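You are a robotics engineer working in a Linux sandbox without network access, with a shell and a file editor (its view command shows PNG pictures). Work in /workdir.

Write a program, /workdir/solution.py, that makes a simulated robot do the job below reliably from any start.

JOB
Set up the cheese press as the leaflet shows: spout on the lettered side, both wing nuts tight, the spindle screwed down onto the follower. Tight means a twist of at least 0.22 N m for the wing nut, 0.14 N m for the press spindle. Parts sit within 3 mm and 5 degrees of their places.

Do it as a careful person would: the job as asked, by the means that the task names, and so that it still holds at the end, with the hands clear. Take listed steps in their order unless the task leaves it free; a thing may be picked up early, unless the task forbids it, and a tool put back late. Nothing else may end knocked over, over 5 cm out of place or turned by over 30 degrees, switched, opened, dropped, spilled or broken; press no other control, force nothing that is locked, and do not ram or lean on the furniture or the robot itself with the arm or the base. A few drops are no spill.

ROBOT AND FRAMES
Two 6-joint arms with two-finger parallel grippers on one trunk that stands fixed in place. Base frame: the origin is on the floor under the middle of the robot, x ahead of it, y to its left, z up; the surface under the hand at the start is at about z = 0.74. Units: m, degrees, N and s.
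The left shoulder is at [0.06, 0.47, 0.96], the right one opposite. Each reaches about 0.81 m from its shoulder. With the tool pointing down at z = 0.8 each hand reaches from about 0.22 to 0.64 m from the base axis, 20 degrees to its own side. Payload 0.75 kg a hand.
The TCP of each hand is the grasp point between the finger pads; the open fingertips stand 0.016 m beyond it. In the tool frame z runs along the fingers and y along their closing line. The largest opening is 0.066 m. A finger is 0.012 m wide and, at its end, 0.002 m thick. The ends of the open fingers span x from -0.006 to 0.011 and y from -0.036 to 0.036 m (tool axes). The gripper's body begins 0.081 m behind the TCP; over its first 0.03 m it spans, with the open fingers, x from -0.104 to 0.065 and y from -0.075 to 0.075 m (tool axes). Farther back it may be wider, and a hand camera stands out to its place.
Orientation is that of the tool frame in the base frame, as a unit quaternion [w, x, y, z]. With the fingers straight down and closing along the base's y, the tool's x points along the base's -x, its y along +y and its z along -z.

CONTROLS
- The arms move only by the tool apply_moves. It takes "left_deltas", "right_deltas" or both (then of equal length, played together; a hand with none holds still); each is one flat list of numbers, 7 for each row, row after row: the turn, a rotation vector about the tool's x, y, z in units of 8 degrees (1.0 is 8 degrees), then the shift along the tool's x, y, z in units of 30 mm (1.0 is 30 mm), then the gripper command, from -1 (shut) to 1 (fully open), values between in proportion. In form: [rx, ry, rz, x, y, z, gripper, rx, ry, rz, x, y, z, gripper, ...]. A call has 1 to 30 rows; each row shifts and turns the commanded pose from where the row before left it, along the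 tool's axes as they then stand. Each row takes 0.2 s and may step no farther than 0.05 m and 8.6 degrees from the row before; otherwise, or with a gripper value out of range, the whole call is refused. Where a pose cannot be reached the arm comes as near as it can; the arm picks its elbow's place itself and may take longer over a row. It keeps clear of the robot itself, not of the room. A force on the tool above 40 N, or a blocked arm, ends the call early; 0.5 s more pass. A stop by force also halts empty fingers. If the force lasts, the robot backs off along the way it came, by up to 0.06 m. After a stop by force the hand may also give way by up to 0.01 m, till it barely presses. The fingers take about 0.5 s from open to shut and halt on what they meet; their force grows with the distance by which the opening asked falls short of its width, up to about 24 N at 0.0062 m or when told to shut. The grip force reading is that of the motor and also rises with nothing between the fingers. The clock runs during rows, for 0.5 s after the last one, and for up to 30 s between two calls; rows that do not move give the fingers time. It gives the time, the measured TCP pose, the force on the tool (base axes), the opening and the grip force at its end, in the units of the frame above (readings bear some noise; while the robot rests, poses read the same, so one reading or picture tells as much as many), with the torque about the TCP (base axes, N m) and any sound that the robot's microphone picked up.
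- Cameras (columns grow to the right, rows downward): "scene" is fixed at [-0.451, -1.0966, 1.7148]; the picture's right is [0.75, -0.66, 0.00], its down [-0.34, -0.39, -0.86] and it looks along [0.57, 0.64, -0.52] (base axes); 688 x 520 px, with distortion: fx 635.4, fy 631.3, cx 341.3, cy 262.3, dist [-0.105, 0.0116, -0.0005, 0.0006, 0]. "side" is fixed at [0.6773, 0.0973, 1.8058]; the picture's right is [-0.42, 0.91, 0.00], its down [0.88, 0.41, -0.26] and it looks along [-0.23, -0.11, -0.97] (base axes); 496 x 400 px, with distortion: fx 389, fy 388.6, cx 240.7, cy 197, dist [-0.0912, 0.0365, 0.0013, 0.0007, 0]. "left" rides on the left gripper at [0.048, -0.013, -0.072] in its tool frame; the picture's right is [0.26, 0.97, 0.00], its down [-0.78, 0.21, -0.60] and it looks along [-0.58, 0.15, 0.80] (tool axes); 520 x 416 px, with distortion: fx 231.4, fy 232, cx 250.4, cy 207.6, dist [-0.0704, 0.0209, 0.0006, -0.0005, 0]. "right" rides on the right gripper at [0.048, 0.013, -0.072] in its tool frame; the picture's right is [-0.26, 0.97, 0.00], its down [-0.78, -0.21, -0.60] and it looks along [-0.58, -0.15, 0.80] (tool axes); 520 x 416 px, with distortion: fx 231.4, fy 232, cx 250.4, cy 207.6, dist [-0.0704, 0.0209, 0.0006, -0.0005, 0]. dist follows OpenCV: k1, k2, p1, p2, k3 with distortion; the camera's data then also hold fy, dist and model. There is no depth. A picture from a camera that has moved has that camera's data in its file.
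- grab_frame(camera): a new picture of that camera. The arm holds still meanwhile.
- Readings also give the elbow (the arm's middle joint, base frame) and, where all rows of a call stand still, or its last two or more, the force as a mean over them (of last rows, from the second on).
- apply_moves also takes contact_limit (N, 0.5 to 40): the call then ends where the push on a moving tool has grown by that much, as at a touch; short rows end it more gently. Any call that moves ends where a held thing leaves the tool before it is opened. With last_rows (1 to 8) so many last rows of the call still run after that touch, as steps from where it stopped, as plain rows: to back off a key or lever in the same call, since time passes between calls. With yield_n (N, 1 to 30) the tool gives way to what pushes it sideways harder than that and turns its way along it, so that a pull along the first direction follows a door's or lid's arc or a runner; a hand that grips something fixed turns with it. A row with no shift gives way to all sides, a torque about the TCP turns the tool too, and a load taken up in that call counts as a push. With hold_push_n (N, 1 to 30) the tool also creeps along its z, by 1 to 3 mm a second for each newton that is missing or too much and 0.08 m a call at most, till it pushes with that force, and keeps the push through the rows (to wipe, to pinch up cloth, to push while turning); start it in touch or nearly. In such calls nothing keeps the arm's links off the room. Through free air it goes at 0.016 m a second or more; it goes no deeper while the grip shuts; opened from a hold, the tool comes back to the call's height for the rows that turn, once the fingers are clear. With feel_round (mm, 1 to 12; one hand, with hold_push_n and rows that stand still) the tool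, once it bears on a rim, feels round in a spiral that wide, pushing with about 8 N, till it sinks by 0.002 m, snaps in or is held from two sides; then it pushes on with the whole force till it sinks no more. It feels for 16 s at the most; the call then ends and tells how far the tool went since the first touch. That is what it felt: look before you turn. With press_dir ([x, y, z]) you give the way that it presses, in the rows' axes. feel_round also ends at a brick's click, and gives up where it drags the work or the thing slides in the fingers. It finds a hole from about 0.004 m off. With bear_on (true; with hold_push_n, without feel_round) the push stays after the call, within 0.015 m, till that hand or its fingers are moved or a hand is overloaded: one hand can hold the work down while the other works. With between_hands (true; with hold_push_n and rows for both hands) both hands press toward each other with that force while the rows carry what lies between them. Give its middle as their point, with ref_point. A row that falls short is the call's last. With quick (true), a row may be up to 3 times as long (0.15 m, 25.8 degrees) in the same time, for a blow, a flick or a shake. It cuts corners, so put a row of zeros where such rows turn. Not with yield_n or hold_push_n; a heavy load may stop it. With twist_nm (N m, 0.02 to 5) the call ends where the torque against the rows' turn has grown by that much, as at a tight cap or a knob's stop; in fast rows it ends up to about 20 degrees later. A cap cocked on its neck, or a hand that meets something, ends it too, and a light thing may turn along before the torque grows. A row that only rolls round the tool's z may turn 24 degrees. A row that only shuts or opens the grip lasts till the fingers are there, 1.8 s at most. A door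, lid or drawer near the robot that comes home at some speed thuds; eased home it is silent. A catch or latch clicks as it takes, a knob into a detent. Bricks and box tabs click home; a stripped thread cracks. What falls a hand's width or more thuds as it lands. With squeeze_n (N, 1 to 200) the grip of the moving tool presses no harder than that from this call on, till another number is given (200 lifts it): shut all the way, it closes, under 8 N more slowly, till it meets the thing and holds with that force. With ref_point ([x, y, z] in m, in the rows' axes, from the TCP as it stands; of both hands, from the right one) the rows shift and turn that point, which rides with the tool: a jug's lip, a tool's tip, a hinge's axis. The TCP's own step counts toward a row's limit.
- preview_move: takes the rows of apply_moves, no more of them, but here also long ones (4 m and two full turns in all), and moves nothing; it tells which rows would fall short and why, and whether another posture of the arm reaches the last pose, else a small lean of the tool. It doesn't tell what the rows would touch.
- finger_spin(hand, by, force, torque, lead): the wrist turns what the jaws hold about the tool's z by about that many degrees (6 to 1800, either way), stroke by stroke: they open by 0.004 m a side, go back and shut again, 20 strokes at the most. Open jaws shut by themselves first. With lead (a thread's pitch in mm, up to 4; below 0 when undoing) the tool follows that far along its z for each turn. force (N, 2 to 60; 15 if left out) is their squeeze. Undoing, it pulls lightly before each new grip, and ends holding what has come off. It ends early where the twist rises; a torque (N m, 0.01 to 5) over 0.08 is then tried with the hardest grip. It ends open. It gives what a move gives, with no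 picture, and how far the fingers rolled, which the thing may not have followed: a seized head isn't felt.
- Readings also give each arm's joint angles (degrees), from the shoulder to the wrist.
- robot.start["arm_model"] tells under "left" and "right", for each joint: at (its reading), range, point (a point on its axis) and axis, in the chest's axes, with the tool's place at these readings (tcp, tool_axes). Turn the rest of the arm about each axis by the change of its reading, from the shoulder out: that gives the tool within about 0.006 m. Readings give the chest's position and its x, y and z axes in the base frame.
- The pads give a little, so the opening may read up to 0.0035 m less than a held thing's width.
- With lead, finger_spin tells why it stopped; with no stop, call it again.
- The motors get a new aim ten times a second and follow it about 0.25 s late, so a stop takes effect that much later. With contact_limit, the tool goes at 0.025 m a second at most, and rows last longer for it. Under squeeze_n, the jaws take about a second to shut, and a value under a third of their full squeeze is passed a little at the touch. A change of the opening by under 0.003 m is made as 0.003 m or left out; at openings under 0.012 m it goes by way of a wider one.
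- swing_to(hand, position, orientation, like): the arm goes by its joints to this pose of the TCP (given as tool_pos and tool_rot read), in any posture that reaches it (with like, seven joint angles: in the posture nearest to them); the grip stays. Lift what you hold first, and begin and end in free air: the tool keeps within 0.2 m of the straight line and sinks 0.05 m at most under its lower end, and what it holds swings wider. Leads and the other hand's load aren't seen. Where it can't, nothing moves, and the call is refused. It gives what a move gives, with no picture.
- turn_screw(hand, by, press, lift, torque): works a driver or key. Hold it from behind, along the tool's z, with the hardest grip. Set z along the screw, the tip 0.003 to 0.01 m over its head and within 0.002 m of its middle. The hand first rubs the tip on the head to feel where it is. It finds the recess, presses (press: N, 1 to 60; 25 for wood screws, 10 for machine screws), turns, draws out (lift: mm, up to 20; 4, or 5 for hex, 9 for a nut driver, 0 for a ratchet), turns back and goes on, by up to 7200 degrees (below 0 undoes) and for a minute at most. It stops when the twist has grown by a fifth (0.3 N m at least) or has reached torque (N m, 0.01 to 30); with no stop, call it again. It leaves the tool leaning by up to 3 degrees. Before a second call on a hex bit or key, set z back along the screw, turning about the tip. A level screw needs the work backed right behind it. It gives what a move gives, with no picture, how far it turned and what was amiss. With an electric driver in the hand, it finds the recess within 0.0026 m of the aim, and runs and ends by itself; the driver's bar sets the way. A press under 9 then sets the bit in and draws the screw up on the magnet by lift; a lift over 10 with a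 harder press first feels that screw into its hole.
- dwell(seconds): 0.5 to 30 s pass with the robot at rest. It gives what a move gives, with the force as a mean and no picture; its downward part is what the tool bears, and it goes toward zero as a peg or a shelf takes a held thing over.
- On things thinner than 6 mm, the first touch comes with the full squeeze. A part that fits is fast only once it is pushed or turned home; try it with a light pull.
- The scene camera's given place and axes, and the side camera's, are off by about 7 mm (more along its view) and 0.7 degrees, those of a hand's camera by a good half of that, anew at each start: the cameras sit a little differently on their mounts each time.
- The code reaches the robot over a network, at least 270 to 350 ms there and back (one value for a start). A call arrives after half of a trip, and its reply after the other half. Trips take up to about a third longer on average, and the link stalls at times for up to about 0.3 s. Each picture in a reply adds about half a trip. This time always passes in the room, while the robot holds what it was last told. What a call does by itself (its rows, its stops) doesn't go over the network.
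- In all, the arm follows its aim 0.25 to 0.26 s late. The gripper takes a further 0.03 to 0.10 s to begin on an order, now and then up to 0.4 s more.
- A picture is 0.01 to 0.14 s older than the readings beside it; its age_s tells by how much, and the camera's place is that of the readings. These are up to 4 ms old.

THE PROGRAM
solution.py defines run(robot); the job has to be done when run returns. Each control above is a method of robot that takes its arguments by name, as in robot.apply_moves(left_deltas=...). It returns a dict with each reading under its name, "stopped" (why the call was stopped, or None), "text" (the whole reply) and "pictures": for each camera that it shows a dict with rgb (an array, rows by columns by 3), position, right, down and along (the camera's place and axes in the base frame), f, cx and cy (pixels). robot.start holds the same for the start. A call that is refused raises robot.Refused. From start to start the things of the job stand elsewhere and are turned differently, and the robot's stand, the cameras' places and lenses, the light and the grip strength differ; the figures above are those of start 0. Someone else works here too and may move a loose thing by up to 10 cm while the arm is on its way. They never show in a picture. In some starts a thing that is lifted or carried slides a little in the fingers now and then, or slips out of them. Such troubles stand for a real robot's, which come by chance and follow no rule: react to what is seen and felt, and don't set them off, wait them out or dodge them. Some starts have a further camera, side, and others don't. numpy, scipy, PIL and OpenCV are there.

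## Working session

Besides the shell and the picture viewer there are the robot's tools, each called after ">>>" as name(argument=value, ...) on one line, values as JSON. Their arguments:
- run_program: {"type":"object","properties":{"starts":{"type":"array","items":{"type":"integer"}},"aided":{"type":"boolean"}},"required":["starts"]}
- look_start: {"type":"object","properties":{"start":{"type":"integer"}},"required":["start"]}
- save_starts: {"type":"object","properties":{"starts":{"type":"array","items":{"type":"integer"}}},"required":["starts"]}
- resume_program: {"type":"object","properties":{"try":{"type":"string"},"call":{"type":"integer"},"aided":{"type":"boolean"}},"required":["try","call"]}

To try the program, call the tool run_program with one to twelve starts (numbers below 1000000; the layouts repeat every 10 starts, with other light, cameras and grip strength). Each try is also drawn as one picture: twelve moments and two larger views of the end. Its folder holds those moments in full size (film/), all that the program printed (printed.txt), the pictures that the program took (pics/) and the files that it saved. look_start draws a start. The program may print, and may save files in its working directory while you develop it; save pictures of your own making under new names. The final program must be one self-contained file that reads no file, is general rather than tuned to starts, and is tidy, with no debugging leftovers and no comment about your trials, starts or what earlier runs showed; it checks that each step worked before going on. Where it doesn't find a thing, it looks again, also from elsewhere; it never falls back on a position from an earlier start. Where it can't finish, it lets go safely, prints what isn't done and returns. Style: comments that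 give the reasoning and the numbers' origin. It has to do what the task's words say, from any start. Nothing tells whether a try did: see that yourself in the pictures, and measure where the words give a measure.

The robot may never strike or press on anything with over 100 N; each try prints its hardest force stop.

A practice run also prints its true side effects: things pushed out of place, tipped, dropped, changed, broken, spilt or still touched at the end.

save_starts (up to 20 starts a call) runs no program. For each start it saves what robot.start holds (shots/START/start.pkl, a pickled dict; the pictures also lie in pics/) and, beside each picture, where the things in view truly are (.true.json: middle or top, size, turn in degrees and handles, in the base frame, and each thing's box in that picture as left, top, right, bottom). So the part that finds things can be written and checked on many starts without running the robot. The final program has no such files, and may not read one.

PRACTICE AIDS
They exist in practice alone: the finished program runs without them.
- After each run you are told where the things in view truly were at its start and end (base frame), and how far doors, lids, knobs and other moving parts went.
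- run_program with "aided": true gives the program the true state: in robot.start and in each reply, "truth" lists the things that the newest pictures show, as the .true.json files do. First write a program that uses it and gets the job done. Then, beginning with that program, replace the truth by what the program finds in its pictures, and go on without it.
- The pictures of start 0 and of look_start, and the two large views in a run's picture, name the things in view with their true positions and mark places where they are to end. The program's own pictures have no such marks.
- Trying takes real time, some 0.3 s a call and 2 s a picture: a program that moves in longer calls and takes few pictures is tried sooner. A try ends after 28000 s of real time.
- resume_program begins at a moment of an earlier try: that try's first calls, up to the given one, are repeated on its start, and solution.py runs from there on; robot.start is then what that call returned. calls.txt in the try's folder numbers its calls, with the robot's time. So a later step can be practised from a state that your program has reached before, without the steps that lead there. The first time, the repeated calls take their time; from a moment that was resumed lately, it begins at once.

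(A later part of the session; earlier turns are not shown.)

```bash
cd /workdir; cat src/f_scene.py src/f_sight.py
```

```text
# ---------------------------------------------------------------- planning

def strain(side, tool):
    """Near 0 for a pose that the arm takes with ease, 1 at a joint's limit, infinite beyond."""
    angles = joint_angles(side, tool)
    margins = -1 if angles is None else np.minimum(angles - JOINT_LOW, JOINT_HIGH - angles)
    return np.exp(-margins / 15).sum() if np.min(margins) > 3 else np.inf


def cheapest(options):
    """Of (rough cost, function for the rest of the cost, result), the result that costs least, or None."""
    least, best = np.inf, None
    for rough, rest, result in sorted(options, key=lambda option: option[0]):
        if rough >= least:
            break
        cost = rough + rest()
        if cost < least:
            least, best = cost, result
    return best


def rest_angles(side):
    """Drawn in and high, beside the work."""
    return joint_angles(side, shift(SHOULDER[side] + [0.24, 0, 0.1]) @ pointing(0, 0))


class Planner:
    """Knows what stands where, and finds free poses and ways for the hands."""

    def __init__(self, robot):
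        self.robot, self.belief, self.things, self.tips = robot, Filter(), [], []
        self.hands = self.left, self.right = [Hand(robot, self.belief, side) for side in ('left', 'right')]
        self.chance = np.random.default_rng(0)

    def other(self, hand):
        return self.right if hand is self.left else self.left

    def obstacles(self, hand, ignore=(), other_hand=True):
        other = self.other(hand)
        return ([(thing.shape, thing.pose) for thing in self.things if thing is not hand.held and thing not in ignore]
                + [(ROOM, np.eye(4))] + [(GRIPPER, other.pose), (fingers_shape(round(other.gap, 3)), other.pose)] * other_hand)

    def room_at(self, hand, angles, obstacles, gap=None, load=None, table=True):
        """The least clearance of gripper, forearm, fingers and load (a shape and its pose in the tool frame).

        The gripper's size is known less well than the fingers' is, so 8 mm are taken off its clearance."""
        _, pivots, tool = chain(hand.side, angles + hand.parent.terms @ hand.parent.errors)
        parts = [(GRIPPER, tool, 0.008), (fingers_shape(round(hand.gap if gap is None else gap, 3)), tool, 0)]
        if load:
            parts.append((load[0], tool @ load[1], 0))
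        forearm = np.linspace(pivots[2], pivots[3], 12)
        least = min(place(pose, shape.skin)[:, 2].min() - TABLE for shape, pose, _ in parts[:3 if table else 1])
        for other, other_pose in obstacles:
            least = min(least, other.distance(place(inv(other_pose), forearm)) - 0.045,
                        *[clearance(shape, pose, other, other_pose) - doubt for shape, pose, doubt in parts])
        return least

    def way_to(self, hand, goal):
        """A free way in joint space: straight if it can be, else by one or two points that lie higher."""
        obstacles, start = self.obstacles(hand), hand.angles
        load = hand.held and (hand.held.shape, hand.held.local)
        room = functools.partial(self.room_at, hand, obstacles=obstacles, load=load)
        ends = [(chain(hand.side, angles)[2][:3, 3], room(angles)) for angles in (start, goal)]

        def free(angles):
            # 2 cm cover what the arm cuts off its corners; near the ends there is only what the ends have.
            here = chain(hand.side, angles)[2][:3, 3]
            return room(angles) > min(0.02, *[0.7 * least - 0.002 + 0.1 * norm(here - point) for point, least in ends])

        def higher(angles, height):
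            tool = shift(0, 0, height) @ chain(hand.side, angles)[2]
            for inwards in np.arange(0, 0.3, 0.02):
                result = hand.aim(shift(inwards * (SHOULDER[hand.side] - tool[:3, 3]) * [1, 1, 0]) @ tool)
                if result is not None:
                    return result
            return angles

        plain = [[], *[[higher((start + goal) / 2, h)] for h in (0.05, 0.12)],
                 *[[higher(start, a), higher(goal, b)] for a, b in itertools.product((0.04, 0.1, 0.2), repeat=2)]]
        chancy = ([np.clip(higher(end, self.chance.uniform(0, 0.25)) + self.chance.normal(0, [12, 10, 12, 10, 10, 20]),
                           JOINT_LOW, JOINT_HIGH) for end in (start, goal)] for _ in range(150))
        for stops in itertools.chain(plain, chancy):
            path = subdivided([start, *stops, goal], hand.side)
            if all(map(free, stops + path[2::3] + path[1::3] + path[::3])):
                return path
        return None

    def travel(self, hand, goal):
        """Goes to a pose, or to motor angles, round whatever stands between."""
        angles = hand.aim(goal) if goal.ndim == 2 else goal
        path = None if angles is None else self.way_to(hand, angles)
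        if path is None:
            raise Trouble(f'no free way for the {hand.side} hand')
        # Shorter first and last steps, so that neither the arm nor its load is jerked.
        path = [(2 * hand.angles + path[0]) / 3, *path[:-1], (2 * path[-1] + [hand.angles, *path][-2]) / 3, path[-1]]
        stopped = hand.follow(path)
        if stopped:
            raise Trouble(f'the {hand.side} hand was stopped on its way: {stopped}')


# ------------------------------------------------------------------ looking

# How far a thing may have been nudged on its support, or have slid between the pads.
NUDGED, SLID = spread([4, 4, 0.3], [0.2, 0.2, 4]), spread([4, 0.5, 4], [1.5, 7, 2])
# Tool poses (x, y, z, azimuth, lean, roll) from which the left camera sees its side of the table. They are higher
# than all parts. The right arm takes them mirrored.
SURVEY = ((0.27, 0.36, 1.04, 0, 0, 0), (0.28, 0.1, 1.04, 0, 0, 0), (0.43, 0.06, 1.04, -20, 15, 20),
          (0.46, 0.3, 1.02, 0, 10, 0), (0.64, 0.3, 1.02, -20, 20, 50), (0.55, 0.48, 1.0, -80, 20, 0),
          (0.38, 0.42, 1.0, -60, 25, 0))
# The middle of what the fingers leave free of a picture, as a direction in the tool frame.
SIGHT = place(turn(Y, -15), Z)
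HALF_TURN = turn(Z, 180)
# The shade of lettered wood varies more than this, that of plain wood less (see marks).
LETTERED = 0.012


def resting_slack(kind, mm=3, degrees=4):
    """What is unknown of a thing that has been laid on its support in one of its ways."""
    tumble = LOOKS[kind].tumble
    return spread([mm, mm, 0.4 + tumble / 3], [0.15 + tumble, 0.15 + tumble, degrees])


class Finder(Planner):
    """Finds the things and keeps their poses up to date."""

    def named(self, name):
        return [thing for thing in self.things if thing.name == name]

    @property
    def base(self):
        return self.named('base')[0]

    def attach(self, thing, parent, deviations, pose=None):
        """From now on the thing moves with the parent (None: it stands in the room)."""
        pose = thing.pose if pose is None else pose
        thing.parent, thing.local = parent, inv(parent.pose) @ pose if parent else pose
        self.belief.put(thing, deviations)

    def blockers(self, thing, view):
        other = self.other(view.hand)
        return [(each.shape, each.pose) for each in self.things
                if each is not thing and not (thing.name == 'tip' and each is thing.parent)
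                ] + [(GRIPPER, other.pose), (fingers_shape(round(other.gap, 3)), other.pose)]

    def look(self, hand, *doubtful, view=None):
        """Takes a picture and measures all known things in it. The view tells how well each of them fitted.

        The doubtful ones may have been nudged or have slid in the fingers."""
        view = view or hand.picture()
        for thing in sorted(self.things + self.tips, key=lambda thing: (thing in doubtful, -thing.shape.radius)):
            if thing.name != 'leaflet':
                self.measure(view, thing, thing in doubtful)
        return view

    def measure(self, view, thing, doubtful=False):
        if norm(view.eye - thing.pose[:3, 3]) > 0.3 + 3 * thing.shape.radius:
            return
        covariance = self.belief.relative(thing, view.camera)[1]
        fit = view.fit(thing.shape, thing.pose, covariance, self.blockers(thing, view))
        if doubtful and fit.points > 20 and fit.quality < 0.8:
            slack = SLID if isinstance(thing.parent, Hand) else NUDGED
            effect = thing.effect(thing.pose[:3, 3]) * slack
            wide = view.fit(thing.shape, thing.pose, covariance + effect @ effect.T, self.blockers(thing, view))
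            if wide.quality > max(0.65, fit.quality + 0.12):
                self.belief.fade(thing, 1, slack)
                fit = wide
        if fit.points > 20:
            view.fits[thing] = fit.quality
            if fit.quality > 0.58:
                self.belief.learn(thing, view.camera, fit)

    def sightings(self, view, kind, thing=None):
        """Searches the view for that kind, wherever no known thing but the one that is sought stands."""
        known = [other for other in self.things if other is not thing and other.parent is not thing or not thing]
        # The arm's own errors tilt and lift the table in the picture.
        arm = self.belief.effect(view.camera, view.eye)
        tilt = np.sqrt(np.diag(arm @ self.belief.covariance @ arm.T)) * [0, 0, 1, 1, 1, 0]
        slack = np.hypot(resting_slack(kind), tilt + 0.15 * tilt[3] * np.array([1, 1, 1, 0, 0, 0]))
        return Search(view, kind, known, self.chance).sightings(slack)

    def adopt(self, thing, sighting, anew=True):
        """Takes the sighting for the thing: as its new place, or as one more measurement of the old one."""
        view, pose = sighting.view, sighting.view.camera.pose @ sighting.local
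        if thing.name == 'base' and thing in self.things and pose[:3, 0] @ thing.pose[:3, 0] < 0:
            pose = pose @ HALF_TURN
        if anew:
            level = pose if LOOKS[thing.name].tumble else shift(pose[:3, 3]) @ turn(Z, heading(pose[:3, 0]))
            search = Search(view, thing.name, [other for other in self.things if other is not thing], self.chance)
            self.attach(thing, None, resting_slack(thing.name, 30, 20), search.settled(level[None].copy())[0])
        fit = view.fit(thing.shape, pose, np.diag(spread(2, 1) ** 2), self.blockers(thing, view))
        if thing.name != 'leaflet':
            offset = twist_between(thing.pose, pose)
            self.belief.learn(thing, view.camera, fit._replace(pull=fit.pull + fit.information @ offset))
        thing.lost = False

    def recalled(self, views):
        """Yields older views, each with its arm reckoned to be where it then was."""
        now = [hand.angles for hand in self.hands]
        for view in views:
            view.hand.moved_to(view.angles)
            yield view
        for hand, angles in zip(self.hands, now):
            hand.moved_to(angles)

    def tour(self, hand, scatter=0):
        """Yields views from the survey poses, which are scattered by so much for a second look."""
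        sign = 1 if hand is self.left else -1
        self.withdraw(self.other(hand))
        for pose in SURVEY:
            x, y, z, azimuth, lean, roll = pose + scatter * self.chance.normal(0, [0.04, 0.05, 0, 25, 6, 25])
            angles = hand.aim(shift(x, sign * y, z + 0.03 * scatter) @ pointing(sign * azimuth, lean, sign * roll))
            if angles is not None and self.way_to(hand, angles):
                self.travel(hand, angles)
                yield hand.picture()

    def survey(self):
        """Finds all things. The base, seen from everywhere, first tells how far off each arm's joints read."""
        for scatter in (0, 1, 1, 1):
            views = [view for hand in (self.right, self.left) for view in self.tour(hand, scatter)]
            for kind in LOOKS:
                for _ in range(self.missing(kind) * (kind == 'base' or bool(self.things))):
                    self.discover(kind, views)
            for view in self.recalled(views):
                self.look(view.hand, view=view)
            missing = [kind for kind in LOOKS if self.missing(kind)]
            if not missing or missing == ['leaflet']:
                return
        raise Trouble('did not find: ' + ', '.join(missing))

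    def missing(self, kind):
        return 1 + (kind in PAIRS) - len(self.named(kind))

    def discover(self, kind, views):
        found = [max(seen, key=lambda sighting: sighting.merit)
                 for view in self.recalled(views) if (seen := self.sightings(view, kind))]
        found.sort(key=lambda sighting: -sighting.merit)
        thing = Thing(kind, SHAPES[kind])
        for sighting, view in zip(found, self.recalled([sighting.view for sighting in found]), strict=True):
            if thing not in self.things:
                self.adopt(thing, sighting)
                self.things.append(thing)
            elif kind == 'base' and norm((view.camera.pose @ sighting.local - thing.pose)[:3, 3]) < 0.08:
                self.adopt(thing, sighting, anew=False)

    def vantage(self, hand, point, distance, side=Z, avoid=(), coming=()):
        """Motor angles with which the camera sees the point from about that side, or None.

        It shuns the sides of the points to avoid, and keeps off the obstacles that are coming."""
        obstacles = self.obstacles(hand)

        def hindrance(angles, eye):
            around = point + (eye - point) * 0.1 + 0.012 * np.array([X, -X, Y, -Y, Z])
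            hidden = np.any([shape.hides(place(inv(pose), around), place(inv(pose), eye))
                             for shape, pose in obstacles if shape.distance(place(inv(pose), point[None])) > 0.003], 0)
            return 3 * hidden.mean() if self.room_at(hand, angles, [*obstacles, *coming]) > 0.02 else np.inf

        options = []
        for azimuth, lean, roll, far in itertools.product(range(0, 360, 30), range(0, 76, 15), (0, -60, 60, 180), (1, 1.3)):
            tool = pointing(azimuth, lean, roll)
            back = -place(tool, SIGHT)
            eye = point + far * distance * back
            tool[:3, 3] = eye - place(tool, hand.camera.local[:3, 3])
            if strain(hand.side, tool) < np.inf and (angles := hand.aim(tool)) is not None:
                cost = 0.5 * strain(hand.side, tool) + far + angle_between(back, side) / 40 + abs(angles - hand.angles).max() / 300
                cost += 2 * any(angle_between(back, old - point) < 25 for old in avoid)
                options.append((cost, functools.partial(hindrance, angles, eye), angles))
        return cheapest(options)

    def look_at(self, hand, thing, point=None, distance=None, side=Z, avoid=()):
        point = place(thing.pose, thing.shape.middle) if point is None else point
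        angles = self.vantage(hand, point, distance or 0.14 + thing.shape.radius, side, avoid)
        if angles is None:
            raise Trouble(f'the {hand.side} camera gets no view of the {thing.name}')
        self.travel(hand, angles)
        return self.look(hand, thing)

    def watch(self, hand, point, poses):
        """Has the other camera look at the point across this hand's line of sight, clear of its poses to come."""
        other, across = self.other(hand), np.cross(Z, point - hand.camera.pose[:3, 3])
        across = across / norm(across) * np.sign(across @ (SHOULDER[other.side] - point))
        coming = [(shape, pose) for pose in poses for shape in (GRIPPER, fingers_shape(FULL_GAP))]
        angles = self.vantage(other, point, 0.15, across + 0.35 * Z, coming=coming)
        if angles is None:
            raise Trouble(f'the {other.side} camera gets no view of the work')
        self.travel(other, angles)

    def find(self, hand, thing):
        """Finds a thing that may have been moved or dropped: first where it was, then all over the table."""
        def views():
            eyes = []
            for distance in (0.16, 0.28, 0.25):
                with contextlib.suppress(Trouble):
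                    yield self.look_at(hand, thing, distance=distance + thing.shape.radius, avoid=eyes)
                    eyes.append(hand.camera.pose[:3, 3])
            for each, scatter in itertools.product((hand, self.other(hand)), (0, 1)):
                for view in self.tour(each, scatter):
                    yield self.look(each, view=view)

        for view in views():
            found = self.sightings(view, thing.name, thing)
            if found:
                return self.adopt(thing, max(found, key=lambda sighting: sighting.merit))
        raise Trouble(f'the {thing.name} is nowhere to be seen')

    def marks(self, face):
        """How much the shade varies where the lettering would be if the base stood so; None if no hand sees there."""
        spots = grid(np.arange(-0.112, -0.04, 0.001), [-BASE_HALF[1]], np.arange(0.009, 0.02, 0.001))
        for hand in sorted(self.hands, key=lambda hand: norm(place(self.base.pose @ face, spots[0]) - SHOULDER[hand.side])):
            with contextlib.suppress(Trouble):
                self.withdraw(self.other(hand))
                pose = self.base.pose @ face
                view = self.look_at(hand, self.base, place(pose, spots.mean(0)), 0.13, 0.6 * Z - pose[:3, 1])
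                pose = self.base.pose @ face
                points, eye = place(pose, spots), place(inv(pose), view.eye) - spots.mean(0)
                hidden = np.any([shape.hides(place(inv(at), points), place(inv(at), view.eye), 0.003)
                                 for shape, at in self.blockers(self.base, view)], 0) | ~view.free(view.project(points))
                say('marks', hand.side, eye, hidden.mean())
                # Letters run together at less than 0.5 px a mm.
                if hidden.mean() < 0.4 and -eye[1] * view.focal[0] / (eye @ eye) > 500:
                    shade = np.log(view.sample(view.project(points)).mean(1) + 8).reshape(-1, 11)
                    return np.median(abs(shade - cv2.blur(shade, (1, 9))).ravel()[~hidden])
        return None

    def read_lettering(self):
        """Turns the base's frame round if the lettering is on its other long side."""
        faces = sorted((np.eye(4), HALF_TURN), key=lambda face: -(self.base.pose @ face)[0, 1])
        marks = [self.marks(face) for face in faces]
        say('lettering', marks)
        if marks == [None, None]:
            raise Trouble('neither long side of the base can be seen')
        self.base.local = self.base.local @ faces[np.argmax([LETTERED if mark is None else mark for mark in marks])]

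    def withdraw(self, hand):
        if abs(hand.angles - rest_angles(hand.side)).max() > 5:
            self.travel(hand, rest_angles(hand.side))
```

```bash
cd /workdir; cat src/g_skills.py src/h_drag.py src/i_parts.py src/j_job.py
```

```text
# ------------------------------------------------------------------ skills

# A tool pose in the thing's frame, the gap that holding it reads as, the gap to come and go with, and a price.
Grasp = namedtuple('Grasp', 'local width opening price')
HOVER = 0.04


def by_pose(function):
    """Remembers the results for poses, which come up many times where a thing is round."""
    results = {}

    def remembered(pose, *rest):
        key = (pose.round(4) + 0.0).tobytes(), *rest
        if key not in results:
            results[key] = function(pose, *rest)
        return results[key]
    return remembered


class Worker(Finder):
    """Takes hold of things and sets them down."""

    def choose(self, hand, thing, grasps, targets, rise=HOVER):
        """The grasp and the target pose with which arm and fingers have most room at both ends, or None."""
        others = self.obstacles(hand, ignore=[thing])

        @by_pose
        def effort(tool, height):
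            return (strain(hand.side, tool) + strain(hand.side, raised(tool, height))) / 2

        @by_pose
        def crowding(tool, gap, height):
            room = min(self.room_at(hand, hand.aim(raised(tool, h)), others, gap) + 0.05 * h
                       for h in (0, height / 2, height) if hand.aim(raised(tool, h)) is not None)
            return 2 * np.exp(-room / 0.004) if room > 0.0005 else np.inf

        options = []
        for grasp in grasps:
            start = thing.pose @ grasp.local
            if effort(start, HOVER) < np.inf:
                for target in targets:
                    end = target @ grasp.local
                    options.append((grasp.price + effort(start, HOVER) + effort(end, rise),
                                    lambda start=start, end=end, gap=grasp.opening:
                                    crowding(start, gap, HOVER) + crowding(end, gap, rise), (grasp, target)))
        return cheapest(options)

    def reach(self, hand, thing, grasp):
        """Brings the open fingers round the thing, measuring it on the way."""
        self.travel(hand, raised(thing.pose @ grasp.local, HOVER))
        if self.look(hand, thing).fits.get(thing, 0) < 0.55:
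            thing.lost = True
            raise Trouble(f'the {thing.name} is not where it was')
        hand.grip(grasp.opening)
        hand.settle(raised(thing.pose @ grasp.local, HOVER / 2), 0.002)
        self.look(hand, thing)
        hand.settle(thing.pose @ grasp.local, 0.0015, tries=3)

    def take(self, hand, thing, grasp):
        self.reach(hand, thing, grasp)
        hand.grip(0)
        if abs(hand.gap - grasp.width) > 0.003:
            raise Trouble(f'the fingers closed to {hand.gap * 1000:.1f} mm on the {thing.name}')
        # The pads centre the thing and square it up; only along their faces may it lie off.
        local = inv(grasp.local)
        local[[0, 2], 3] = (inv(hand.pose) @ thing.pose)[[0, 2], 3]
        self.attach(thing, hand, spread([1.5, 0.5, 1.5], [1.5, 3, 2]), hand.pose @ local)
        hand.held = thing

    def release(self, hand, opening, parent=None, rise=HOVER):
        thing, hand.held = hand.held, None
        self.attach(thing, parent, spread(1.5, [1, 1, 1.5]))
        hand.grip(opening)
        hand.move(raised(hand.pose, rise))


# ------------------------------------------------------- bringing the base near

# Pulled by one rod, the base trails like a cart whose axle lies this far behind that rod (measured).
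TRAIL = 0.209
# How far from its shoulder an upright tool gets with ease at the height of the nuts. The filled mold is the
# heaviest part; much beyond the second distance the shoulder cannot lift it.
UPRIGHT_REACH, LADEN_REACH = 0.51, 0.55


def ground_points(things):
    """The things' outlines on the table, on a 1.5 cm grid."""
    return np.unique((np.vstack([place(t.pose, t.shape.skin)[:, :2] for t in things]) / 0.015).round(), axis=0) * 0.015


def base_room(rods, points, platform=True):
    """For pairs of rod places (n, 2, 2), the base's distance from the points and the robot's platform."""
    middle, along = rods.mean(1), (rods[:, 1] - rods[:, 0]) / (2 * ROD_X)
    across = along[:, ::-1] * [-1, 1]
    out = [np.maximum(abs(way @ points.T - (way * middle).sum(1)[:, None]) - half, 0)
           for way, half in zip((along, across), BASE_HALF)]
    rear = middle[:, 0] - np.maximum(BASE_HALF[0] * abs(along[:, 0]) + BASE_HALF[1] * abs(across[:, 0]),
                                     SPOUT_LENGTH * across[:, 0] + 0.014 * abs(along[:, 0]))
    return np.minimum(np.hypot(*out).min(1), rear - PLATFORM_EDGE if platform else np.inf)


def too_far_from_right(rods):
    """The right hand works on both rods."""
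    return np.maximum(norm(rods - SHOULDER['right'][:2], axis=2).max(1) - UPRIGHT_REACH, 0)


def too_far_from_left(rods):
    """The left hand works on the base's middle. What is gained for the right hand now saves pulls later."""
    return np.maximum(norm(rods.mean(1) - SHOULDER['left'][:2], axis=1) - LADEN_REACH, 0) + 0.2 * too_far_from_right(rods)


def dragged(rods, pulled, steps):
    """The rods' places after each of the steps (n, 2), by which the rod with that index (n) is pulled."""
    every = np.arange(len(rods))
    hitch = rods[every, pulled]
    axle = hitch + (rods[every, 1 - pulled] - hitch) * TRAIL / (2 * ROD_X)
    for step in steps:
        hitch = hitch + step
        back = (axle - hitch) / norm(axle - hitch, axis=1, keepdims=True)
        axle, rods = hitch + TRAIL * back, rods.copy()
        rods[every, pulled], rods[every, 1 - pulled] = hitch, hitch + 2 * ROD_X * back
        yield rods


def can_pull(rods, pulled, laden):
    """For each shoulder, whether a leaning tool gets at the rod; it cannot lean over the mold."""
    hitch = rods[np.arange(len(rods)), pulled]
    arms = hitch - np.array([shoulder[None, :2] for shoulder in SHOULDER.values()])
    reach = norm(arms, axis=2)
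    behind = (arms * (hitch - rods.mean(1))).sum(2) / (reach * ROD_X)
    return (reach > 0.25) & (reach < 0.69) & ((behind < 0.6) | (not laden))


def plan_drags(start, points, too_far, laden, possible):
    """A beam search for a few straight pulls: a list of (rod index, the places that both rods pass).

    The costly test whether a hand can make the pull is put to the first one only."""
    def misfit(rods):
        return too_far(rods) + 0.5 * np.maximum(0.03 - base_room(rods, points), 0) + (base_room(rods, points) < 0.008)

    moves = np.array([(k, length * np.cos(a), length * np.sin(a)) for k in (0, 1)
                      for a in np.arange(24) * np.pi / 12 for length in (0.02, 0.04, 0.07, 0.1, 0.14, 0.19, 0.25)])
    grid = np.mgrid[0.27:0.52:0.012, -0.22:0.15:0.02, 0:2 * np.pi:np.pi / 12].reshape(3, -1).T
    goals = grid[:, None, :2] + np.c_[np.cos(grid[:, 2]), np.sin(grid[:, 2])][:, None] * [[-ROD_X], [ROD_X]]
    misfits = misfit(goals)
    goals = cKDTree(goals[misfits < misfits.min() + 0.004].reshape(-1, 4))
    beam, plans, found = start[None], [[]], [(misfit(start[None])[0], [])]
    for count in range(1, 7):
        # Each further pull has to gain 6 mm.
        if min(score for score, _ in found) < misfits.min() + 0.006 * count:
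            break
        parent, move = np.repeat(np.arange(len(beam)), len(moves)), np.tile(moves, (len(beam), 1))
        pulled = move[:, 0].astype(int)
        # Pushing would jack-knife.
        keep = ((beam[parent, pulled] - beam[parent, 1 - pulled]) * move[:, 1:]).sum(1) > -0.7 * ROD_X * norm(move[:, 1:], axis=1)
        parent, move, pulled = parent[keep], move[keep], pulled[keep]
        ways = np.array(list(dragged(beam[parent], pulled, [move[:, 1:] / 10] * 10)))
        needed = np.minimum(0.016, base_room(beam, points)[parent] - 0.002)
        free = np.flatnonzero(np.all([base_room(rods, points) > needed for rods in ways[1::2]], 0)
                              & (can_pull(beam[parent], pulled, laden) & can_pull(ways[-1], pulled, laden)).any(0))
        order = free[np.argsort(goals.query(ways[-1, free].reshape(-1, 4))[0])]
        order = order[np.sort(np.unique((ways[-1, order] / 0.025).round(), axis=0, return_index=True)[1])][:120]
        if not len(order):
            break
        beam, plans = ways[-1, order], [plans[parent[k]] + [(pulled[k], ways[:, k])] for k in order]
        found += zip(misfit(beam) + 0.006 * count, plans)
    tested = set()
    for _, plan in sorted(found, key=lambda scored: scored[0]):
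        if not plan or plan[0][1].tobytes() not in tested and possible(*plan[0]):
            return plan
        tested.add(plan[0][1].tobytes())
# ------------------------------------------------------------ grasps of the parts

AZIMUTHS = range(0, 360, 15)
YAWS = [turn(Z, azimuth) for azimuth in AZIMUTHS]


def wall_grasps(radius, rim, depth, bearings, opening):
    """Pinches of a round wall. The tool leans along the wall, so that both pads lie flat on it."""
    return [Grasp(turn(Z, bearing) @ shift(radius, 0, rim - depth) @ pointing(side, lean, roll) @ shift(-PAD_X, 0, 0),
                  0.002, opening, (lean / 45) ** 2 + roll / 600)
            for bearing in bearings for side in (-90, 90) for lean in range(0, 50, 8) for roll in (0, 180)]


def round_grasps(heights, leans, width, opening):
    return [Grasp(shift(0, 0, height) @ pointing(azimuth, lean, roll) @ shift(-PAD_X, 0, 0), width, opening,
                  (lean / 90) ** 2 + roll / 600)
            for height in heights for azimuth in AZIMUTHS for lean in leans for roll in (0, 180)]


# The tray's spout leaves it at a bearing of -90 degrees.
TRAY_GRASPS = wall_grasps(0.0604, 0.0198, -0.001, range(-60, 241, 15), 0.02)
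MOLD_GRASPS = wall_grasps(0.0464, 0.085, 0.004, AZIMUTHS, 0.02)
FOLLOWER_GRASPS = round_grasps([0.036], range(0, 64, 8), 0.035, 0.052)
TUBE_GRASPS = round_grasps([0.06], range(40, 70, 8), 0.018, 0.04)
CROSSBAR_GRASPS = [Grasp(shift(0, 0, 0.02) @ pointing(azimuth, lean) @ shift(-PAD_X, 0, 0), 0.033, 0.052, (lean / 40) ** 2)
                   for azimuth in (0, 180) for lean in range(-24, 25, 8)]


# --------------------------------------------------------------------- the job

class Job(Worker):
    def fetch(self, hand, thing, grasps, seats, rise=HOVER):
        """Picks the thing up so that it can be put at one of the seats on the base; returns grasp and seat."""
        choice = self.choose(hand, thing, grasps, [self.base.pose @ seat for seat in seats], rise)
        if choice is None:
            raise Trouble(f'no grasp for the {thing.name}')
        seat = inv(self.base.pose) @ choice[1]
        self.take(hand, thing, choice[0])
        hand.move(raised(hand.pose, HOVER))
        self.look(hand, thing)
        return choice[0], seat

    def lower(self, hand, goal, floor=0.0, step=0.006):
        """Brings the held thing down in stages till it is at the floor or rests on something; returns its height.

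        In free air the reading of the upward force stays within 4 N; a stage that is not followed adds 6 N."""
        def height():
            return hand.pose[2, 3] - goal(0)[2, 3]

        least = np.inf
        while height() > floor + 0.0005:
            before = height()
            hand.move(goal(max(before - step, floor - 0.002)), 0.003, touching=True)
            least = min(least, hand.force[2], 2)
            say('  down', err(goal(0) @ hand.held.local, hand.held.pose), hand.force)
            if hand.force[2] > least + 5 and before - height() < step / 2 or hand.force[2] > least + 12:
                break
        return height()

    def set_in(self, hand, thing, grasps, seats, entry):
        """Lowers a part with a loose fit into its seat, whose mouth is so high."""
        grasp, seat = self.fetch(hand, thing, grasps, seats, entry + 0.025)

        def goal(height):
            return raised(self.base.pose @ seat, height) @ inv(thing.local)

        self.travel(hand, goal(entry + 0.025))
        self.look(hand, thing)
        for _ in range(4):
            hand.settle(goal(entry + 0.01), 0.003)
            self.look(hand, thing)
            hand.settle(goal(entry + 0.005), 0.0012, thing.local[:3, 3], 4)
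            say('above', err(self.base.pose @ seat, thing.pose))
            if self.lower(hand, goal, 0.004) < 0.0055:
                break
            hand.relax()
        self.look(hand, thing)
        for _ in range(5):
            hand.settle(goal(0.003), 0.001, thing.local[:3, 3], 3)
            self.lower(hand, goal, 0.0005)
            if norm((thing.pose - self.base.pose @ seat)[:2, 3]) < 0.001:
                break
        hand.relax()
        self.release(hand, grasp.opening, self.base)
        hand.grip(FULL_GAP)
        self.look(hand, thing)
        say('seated', thing.name, err(seat, thing.local))

    def free_spots(self, hand, poses, points, ignore):
        """Of these poses (heights and turns), shifted over the table near the hand, those with most room."""
        near = cKDTree(np.vstack([points, ground_points([t for t in self.things if t is not ignore])]))
        spots = []
        for pose, x, y in itertools.product(poses, np.arange(0.26, 0.55, 0.03), np.arange(-0.62, 0.63, 0.03)):
            if 0.28 < norm([x, y] - SHOULDER[hand.side][:2]) < 0.48:
                outline = place(pose, ignore.shape.skin[::8])[:, :2] + [x, y]
                room = min(near.query(outline)[0].min(), outline[:, 0].min() - PLATFORM_EDGE, 0.68 - abs(outline[:, 1]).max())
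                spots.append((min(room, 0.09) - 0.03 * norm([x, y] - ignore.pose[:2, 3]), shift(x, y, 0) @ pose))
        return [pose for _, pose in sorted(spots, key=lambda spot: -spot[0])[:12]]

    def put_aside(self, hand, thing, grasps, points):
        spots = self.free_spots(hand, [shift(0, 0, TABLE) @ yaw for yaw in YAWS[::2]], points, thing)
        grasp, spot = self.choose(hand, thing, grasps, spots)
        self.take(hand, thing, grasp)
        hand.move(raised(hand.pose, HOVER))
        self.travel(hand, raised(spot, HOVER) @ inv(thing.local))
        self.look(hand)
        hand.move(raised(spot, -0.003) @ inv(thing.local), 0.005, touching=True)
        hand.relax()
        self.release(hand, grasp.opening)
        self.look(hand)

    def rods(self):
        return place(self.base.pose, np.outer(SIGNS, ROD_X * X))[:, :2]

    def base_at(self, rods):
        return shift(*rods.mean(0), self.base.local[2, 3]) @ turn(Z, heading(rods[1] - rods[0]))

    def pull(self, index, way, ignore=()):
        """The hand and its poses for pulling that rod along the way, or None.

        The rod creeps out of the pads as it turns between them, unless the pull is along their closing line."""
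        base, start = self.base, self.base.local
        poses = [start] + [self.base_at(rods) for rods in way]
        hitch = np.array([SIGNS[index] * ROD_X, 0, 0.095])
        course = heading(way[-1, index] - way[0, index])
        turned = wrapped(heading(poses[-1][:2, 0]) - heading(start[:2, 0]))

        def crowding(hand, tools):
            room = np.inf
            for k in (0, 10, 5):
                base.local, angles = poses[k], hand.aim(tools[k])
                others = self.obstacles(hand, ignore, other_hand=False)
                room = min(room, 0 if angles is None else self.room_at(hand, angles, others, 0.05))
                if room < 0.003:
                    break
            base.local = start
            return 2 * np.exp(-room / 0.01) if room > 0.003 else np.inf

        options = []
        for hand, azimuth, lean, swing in itertools.product(self.hands, AZIMUTHS, (35, 45, 55), range(-60, 61, 20)):
            azimuths = azimuth + np.linspace(0, swing, len(poses))
            if max(strain(hand.side, shift(place(poses[k], hitch)) @ pointing(azimuths[k], lean)) for k in (0, -1)) < np.inf:
                tools = [shift(place(pose, hitch)) @ pointing(a, lean) @ shift(0, 0, 0.004) for pose, a in zip(poses, azimuths)]
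                creep = np.mean(np.cos(np.radians(azimuths - course)) ** 2) + abs(swing - turned) / 120
                options.append((max(strain(hand.side, tool) for tool in tools[::2]) + 0.6 * creep,
                                functools.partial(crowding, hand, tools), (hand, tools)))
        return cheapest(options)

    def drag(self, index, way):
        """Pulls the base by one rod, and follows it in the pictures till it is there or the rod is about to be lost."""
        base, (hand, tools) = self.base, self.pull(index, way)
        self.withdraw(self.other(hand))
        grasp = Grasp(inv(base.pose) @ tools[0], 0.0077, 0.05, 0)
        self.reach(hand, base, grasp)
        hand.grip(0)
        stride = int(np.clip(0.04 / norm(twist_between(*tools[:2])[:3]), 1, 5))
        for tool in tools[stride:-1:stride] + tools[-1:] * 2:
            before = hand.pose
            stopped = hand.move(tool, touching=True)
            step = (hand.pose - before)[None, :2, 3]
            base.local = self.base_at(list(dragged(self.rods()[None], np.array([index]), [step / 5] * 5))[-1][0])
            self.belief.fade(base, 1, spread([80, 80, 0], [0, 0, 60]) * (norm(step) + 0.01) * (3 if stopped else 1))
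            guess = base.pose
            self.look(hand, base)
            creep = norm(self.rods()[index] - (hand.pose @ shift(0, 0, -0.004))[:2, 3])
            say('drag', err(tool, hand.pose), 'corr', err(guess, base.pose), 'creep', round(creep * 1000, 1), hand.gap, hand.force)
            if stopped or abs(hand.gap - grasp.width) > 0.0015 or creep > 0.008:
                break
        hand.relax()
        hand.grip(FULL_GAP)
        self.belief.fade(base, 1, spread([2, 2, 0], [0, 0, 1]))
        hand.move(raised(hand.pose, HOVER) @ shift(0, 0, -0.03))
        self.look(hand, base)

    def bring_near(self, too_far):
        crossbar = self.named('crossbar')[0]
        for _ in range(12):
            loose = [thing for thing in self.things if not thing.parent and thing not in (self.base, crossbar)]
            laden = any(thing.parent is self.base for thing in self.things)
            plan = plan_drags(self.rods(), ground_points(loose), too_far, laden, functools.partial(self.pull, ignore=[crossbar]))
            say('plan', [(int(k), way[-1].mean(0).round(3)) for k, way in plan])
            if not plan:
                return
            swept = np.vstack([way for _, way in plan])
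            if base_room(swept, ground_points([crossbar]), False).min() < 0.02 or not self.pull(*plan[0]):
                self.withdraw(self.left)
                self.put_aside(self.right, crossbar, CROSSBAR_GRASPS, np.mgrid[0.2:0.5:0.02, -0.35:0.3:0.02].reshape(2, -1).T)
            self.drag(*plan[0])
```

```bash
cd /workdir; cat dev/tail.py dev/e5.py dev/e6.py dev/e7.py dev/build.sh
```

```text
# ===== dev hooks =====
import pickle,time,traceback,os,base64,zlib
np.set_printoptions(precision=4, suppress=True, linewidth=200)
LOG=[];NGRAB=[0];TXT=open('dev.txt','w');T0=time.time()
def say(*a):
    print(f'[{len(LOG)}]',*a,file=TXT,flush=True)
class Logged:
    def __init__(s,robot): s.r=robot; s.start=robot.start; s.Refused=robot.Refused; s.truth={}; s.t=0
    def __getattr__(s,name):
        f=getattr(s.r,name)
        def call(**k):
            r=f(**k); LOG.append((name,k,{a:b for a,b in r.items() if a!='pictures'})); NGRAB[0]+=name=='grab_frame'; s.t=r.get('t',s.t); s.last=r
            if r.get('stopped'): say('STOPPED',name,r['stopped'])
            return r
        return call
def dev_end():
    pickle.dump(LOG,open('log.pkl','wb'));pickle.dump(SNAPS,open('snaps.pkl','wb')); say('end',round(time.time()-T0),'s real', round(time.process_time()),'cpu')
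import io
def save_state(job,name):
    ids={id(v):('shape',k) for k,v in SHAPES.items()};ids[id(GRIPPER)]=('g','GRIPPER')
    class Pk(pickle.Pickler):
        def persistent_id(s,o):
            if o is job.robot: return ('robot',0)
            if isinstance(o,type) and globals().get(o.__name__) is o: return ('g',o.__name__)
            if isinstance(o,View): return ('none',0)
            return ids.get(id(o))
    with open(name+'.state','wb') as f: Pk(f).dump(job)
    say('CHECKPOINT',name,'call',len(LOG))
def load_state(robot,path):
    class Un(pickle.Unpickler):
        def persistent_load(s,p): return robot if p[0]=='robot' else SHAPES[p[1]] if p[0]=='shape' else None if p[0]=='none' else globals()[p[1]]
    J=Un(open(path,'rb')).load()
    if not getattr(J,'tips',None): J.tips=[J.belief.put(Thing('tip',SHAPES['tip'],J.base,shift(s*ROD_X,0,ROD_TOP)),spread([.7,.7,.3],.05)) for s in SIGNS]
    return J
NPIC=[0];SNAPS=[]
def snap(job,view): return dict(grab=NGRAB[0],call=len(LOG),side=view.hand.side,camera=view.camera.pose.copy(),hand=view.hand.pose.copy(),gap=view.hand.gap,angles=view.angles.copy(),things=[(t.name,t.pose.copy(),t.parent and t.parent.name) for t in job.things+job.tips],fits={job.things.index(t):q for t,q in getattr(view,'fits',{}).items() if t in job.things})
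def shot(job,view,tag=''):
    NPIC[0]+=1;im=overlay(view,[(t.shape,t.pose) for t in job.things],[(t.shape,t.pose) for t in job.tips]);os.makedirs('o',exist_ok=True)
    cv2.putText(im,f'{NPIC[0]} c{len(LOG)} {view.hand.side} {tag}',(4,20),0,.7,(0,255,255),2);cv2.imwrite(f'o/{NPIC[0]:03d}.jpg',im)
    SNAPS.append(snap(job,view))
    say('look',NPIC[0],view.hand.side,tag,' '.join(f'{t.name[:3]}{q*100:.0f}' for t,q in getattr(view,'fits',{}).items()))
def err(a,b):
    t=twist_between(a,b);return f'{(t[:3]*1000).round(1)} {np.degrees(t[3:]).round(1)}'
class Dev(Job):
    def look(s,hand,*a,view=None):
        v=Job.look(s,hand,*a,view=view)
        if view is None: shot(s,v)
        return v
    def take(s,hand,thing,grasp):
        say('TAKE',thing.name,hand.side,'lean',round(angle_between((thing.pose@grasp.local)[:3,2],-Z)),hand.aim(thing.pose@grasp.local))
        Job.take(s,hand,thing,grasp);say('took',hand.gap,err(inv(grasp.local),thing.local))
    def again(s,step,*a):
        for k in range(3):
            try: return step(*a)
            except Trouble as e:
                say('TROUBLE',e)
                if k==2: raise
                for h in s.hands:
                    if h.held: raise
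                for h in s.hands:
                    if h.gap<.06: h.grip(FULL_GAP)
                for t in s.things:
                    if t.lost: s.find(min(s.hands,key=lambda h:norm(h.pose[:3,3]-t.pose[:3,3])),t);say('found',t.name,t.pose[:3,3])
def true(J,thing):
    c=[t for t in J.robot.last.get('truth') or [] if KIND[t['name']]==thing.name]
    if not c: return '-'
    t=min(c,key=lambda t:norm(np.array(t['centre'])-place(thing.pose,thing.shape.middle)));return f"TRUE {t['centre'][:2]} z{(t['foot_top_z'][0]-TABLE)*1000:.0f}-{(t['foot_top_z'][1]-TABLE)*1000:.0f} yaw{t['yaw']:.0f} tilt{t['tilt']}"
def run(robot):
    robot=Logged(robot);J=Dev(robot)
    try:
        try: J.survey()
        except Trouble as e: say('TROUBLE',e)
        N={t.name:t for t in J.things}
        say([(t.name,t.pose[:3,3].round(3)) for t in J.things])
        J.read_lettering();say('base yaw',heading(J.base.pose[:3,0]))
        save_state(J,'survey')
        J.again(J.bring_near,too_far_from_left)
        save_state(J,'nearleft')
        J.withdraw(J.right)
        J.again(J.set_in,J.left,N['tray'],TRAY_GRASPS,[shift(0,0,BASE_TOP)],.013)
        save_state(J,'tray')
        J.again(J.set_in,J.left,N['mold'],MOLD_GRASPS,[shift(0,0,.0385)@y for y in YAWS],.017)
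        save_state(J,'mold')
        J.again(J.set_in,J.left,N['follower'],FOLLOWER_GRASPS,[shift(0,0,.097)@y for y in YAWS],.0265)
        save_state(J,'filled')
        J.again(J.bring_near,too_far_from_right)
        J.withdraw(J.left)
        save_state(J,'near')
    except Exception: say(traceback.format_exc())
    dev_end()
def wiggle(hand,r,down=0.0):
    p=hand.pose;path=[hand.aim(shift(r*min(1,k/3)*np.cos(k*np.pi/4),r*min(1,k/3)*np.sin(k*np.pi/4),-down)@p) for k in range(1,13)]+[hand.aim(raised(p,-down))]
    hand.follow(path,touching=True)
def tube(J,thing,k,squeeze):
    hand,left=J.right,J.left;entry=ROD_TOP-BASE_TOP;tip=J.tips[k]
    G=round_grasps([0.047], range(48, 70, 3), 0.017, 0.04)
    grasp,seat=J.fetch(hand,thing,[g for g in G if g.local[2,0]<0],[shift(SIGNS[k]*ROD_X,0,BASE_TOP)@y for y in YAWS],entry+.015)
    def spot(): return tip.pose@shift(0,0,-ROD_TOP)@shift(0,0,BASE_TOP)@shift(-seat[:3,3])@seat
    goal=lambda h: raised(spot(),h)@inv(thing.local)
    J.travel(hand,goal(entry+.02));J.look(hand,thing)
    J.watch(hand,tip.pose[:3,3],[goal(h) for h in (0,.06,.12)]);J.look(left,thing);say('hover',err(spot(),thing.pose),true(J,thing))
    hand.move(goal(entry+.012));J.look(hand,thing);J.look(left,thing);off=np.zeros(3)
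    for peck in range(8):
        top=(.003 if peck==0 else 0)
        hand.dab(shift(off)@goal(entry+top),.01,.004 if peck else 0);say('peck',err(spot(),thing.pose),hand.force,true(J,thing));J.look(left,thing);J.look(hand,thing);say('seen',err(spot(),thing.pose),off)
        if (thing.pose-spot())[2,3]<entry-.0025: break
        off-=(thing.pose-spot())[:3,3]*[1,1,0]*.9
    else: raise Trouble('not on')
    if squeeze: hand.grip(0,squeeze)
    stalls=0
    for n in range(40):
        h=(thing.pose-spot())[2,3]
        if h<.002 or stalls>6: break
        step=.006 if h>entry-.045 else .012
        hand.move(shift(off)@goal(max(h-step,-.001)),.003,touching=True)
        if n%2 or h>entry-.045: J.look(left if h>entry-.06 else hand,thing)
        say('down',err(spot(),thing.pose),hand.force,hand.gap,true(J,thing))
        if h-(thing.pose-spot())[2,3]<step/3 and h>.008:
            stalls+=1;hand.relax();wiggle(hand,.0015,.002);say('wiggle',err(spot(),thing.pose),hand.force,true(J,thing))
    hand.relax();J.release(hand,grasp.opening,J.base,rise=0.001);hand.move(hand.pose@shift(0,0,-.04));hand.grip(FULL_GAP);J.look(hand,thing)
    say('seated',err(seat,thing.local),true(J,thing));J.withdraw(left)
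def run(robot):
    robot=Logged(robot);J=load_state(robot,'/workdir/runs/013_start20/near.state')
    for k,t in enumerate(J.named('tube')):
        try: tube(J,t,k,(0,8)[k])
        except Exception: say(traceback.format_exc());break
    save_state(J,'tubes')
    dev_end()
def wiggle(hand,r,down=0.0):
    p=hand.pose;path=[hand.aim(shift(r*min(1,k/3)*np.cos(k*np.pi/4),r*min(1,k/3)*np.sin(k*np.pi/4),-down)@p) for k in range(1,13)]+[hand.aim(raised(p,-down))]
    hand.follow(path,touching=True)
def tube(J,thing,k,squeeze):
    hand,left=J.right,J.left;entry=ROD_TOP-BASE_TOP;tip=J.tips[k]
    G=round_grasps([0.047], range(48, 70, 3), 0.017, 0.04)
    grasp,seat=J.fetch(hand,thing,[g for g in G if g.local[2,0]<0],[shift(SIGNS[k]*ROD_X,0,BASE_TOP)@y for y in YAWS],entry+.015)
    def spot(): return tip.pose@shift(0,0,-ROD_TOP)@shift(0,0,BASE_TOP)@shift(-seat[:3,3])@seat
    goal=lambda h: raised(spot(),h)@inv(thing.local)
    J.travel(hand,goal(entry+.02));J.look(hand,thing)
    J.watch(hand,tip.pose[:3,3],[goal(h) for h in (0,.06,.12)]);J.look(left,thing);say('hover',err(spot(),thing.pose),true(J,thing))
    hand.move(goal(entry+.012));J.look(hand,thing);J.look(left,thing);off=np.zeros(3)
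    for peck in range(8):
        top=(.003 if peck==0 else 0)
        hand.dab(shift(off)@goal(entry+top),.01,.004 if peck else 0);say('peck',err(spot(),thing.pose),hand.force,true(J,thing));J.look(left,thing);J.look(hand,thing);say('seen',err(spot(),thing.pose),off)
        if (thing.pose-spot())[2,3]<entry-.0025: break
        off-=(thing.pose-spot())[:3,3]*[1,1,0]*.9
    else: raise Trouble('not on')
    local=thing.local;extra=0;hz=(thing.pose-spot())[2,3]
    def tool(h): return raised(spot(),h)@inv(local)
    def report(tag): say(tag,'tube',err(spot(),thing.pose),'hand',(twist_between(tool(0),hand.pose)[:3]*1000).round(1),hand.force,hand.gap,true(J,thing))
    def nudge(d):
        c=chain(hand.side,hand.command)[2];hand.send([joint_angles(hand.side,shift(d*k/3)@c) for k in (1,2,3,3)])
    for n in range(26):
        e=twist_between(tool(0),hand.pose)[:3]*[1,1,0]
        nudge(-1.5*e+[0,0,-.004 if hand.force[2]<20 else 0])
        if n%4==3: J.look(left,thing)
        report('push')
    for n in range(9):
        e=twist_between(tool(0),hand.pose)[:3]*[1,1,0]
        nudge(-e+[0,0,.005]);report('pull')
    for n in range(14):
        e=twist_between(tool(0),hand.pose)[:3]*[1,1,0]
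        nudge(-1.5*e+[0,0,-.007 if hand.force[2]<20 else 0]);report('push')
    hand.relax();J.release(hand,grasp.opening,J.base,rise=0.001);hand.move(hand.pose@shift(0,0,-.04));hand.grip(FULL_GAP);J.look(hand,thing)
    say('seated',err(seat,thing.local),true(J,thing));J.withdraw(left)
def run(robot):
    robot=Logged(robot);J=load_state(robot,'/workdir/runs/013_start20/near.state')
    for k,t in enumerate(J.named('tube')[:1]):
        try: tube(J,t,k,(0,8)[k])
        except Exception: say(traceback.format_exc());break
    save_state(J,'tubes')
    dev_end()
#!/bin/sh
# usage: build.sh [experiment file]  -> dev solution.py
cd /workdir; cat src/*.py dev/draw.py dev/tail.py "$@" > solution.py; python3 -m py_compile solution.py
python3 dev/lint.py
```

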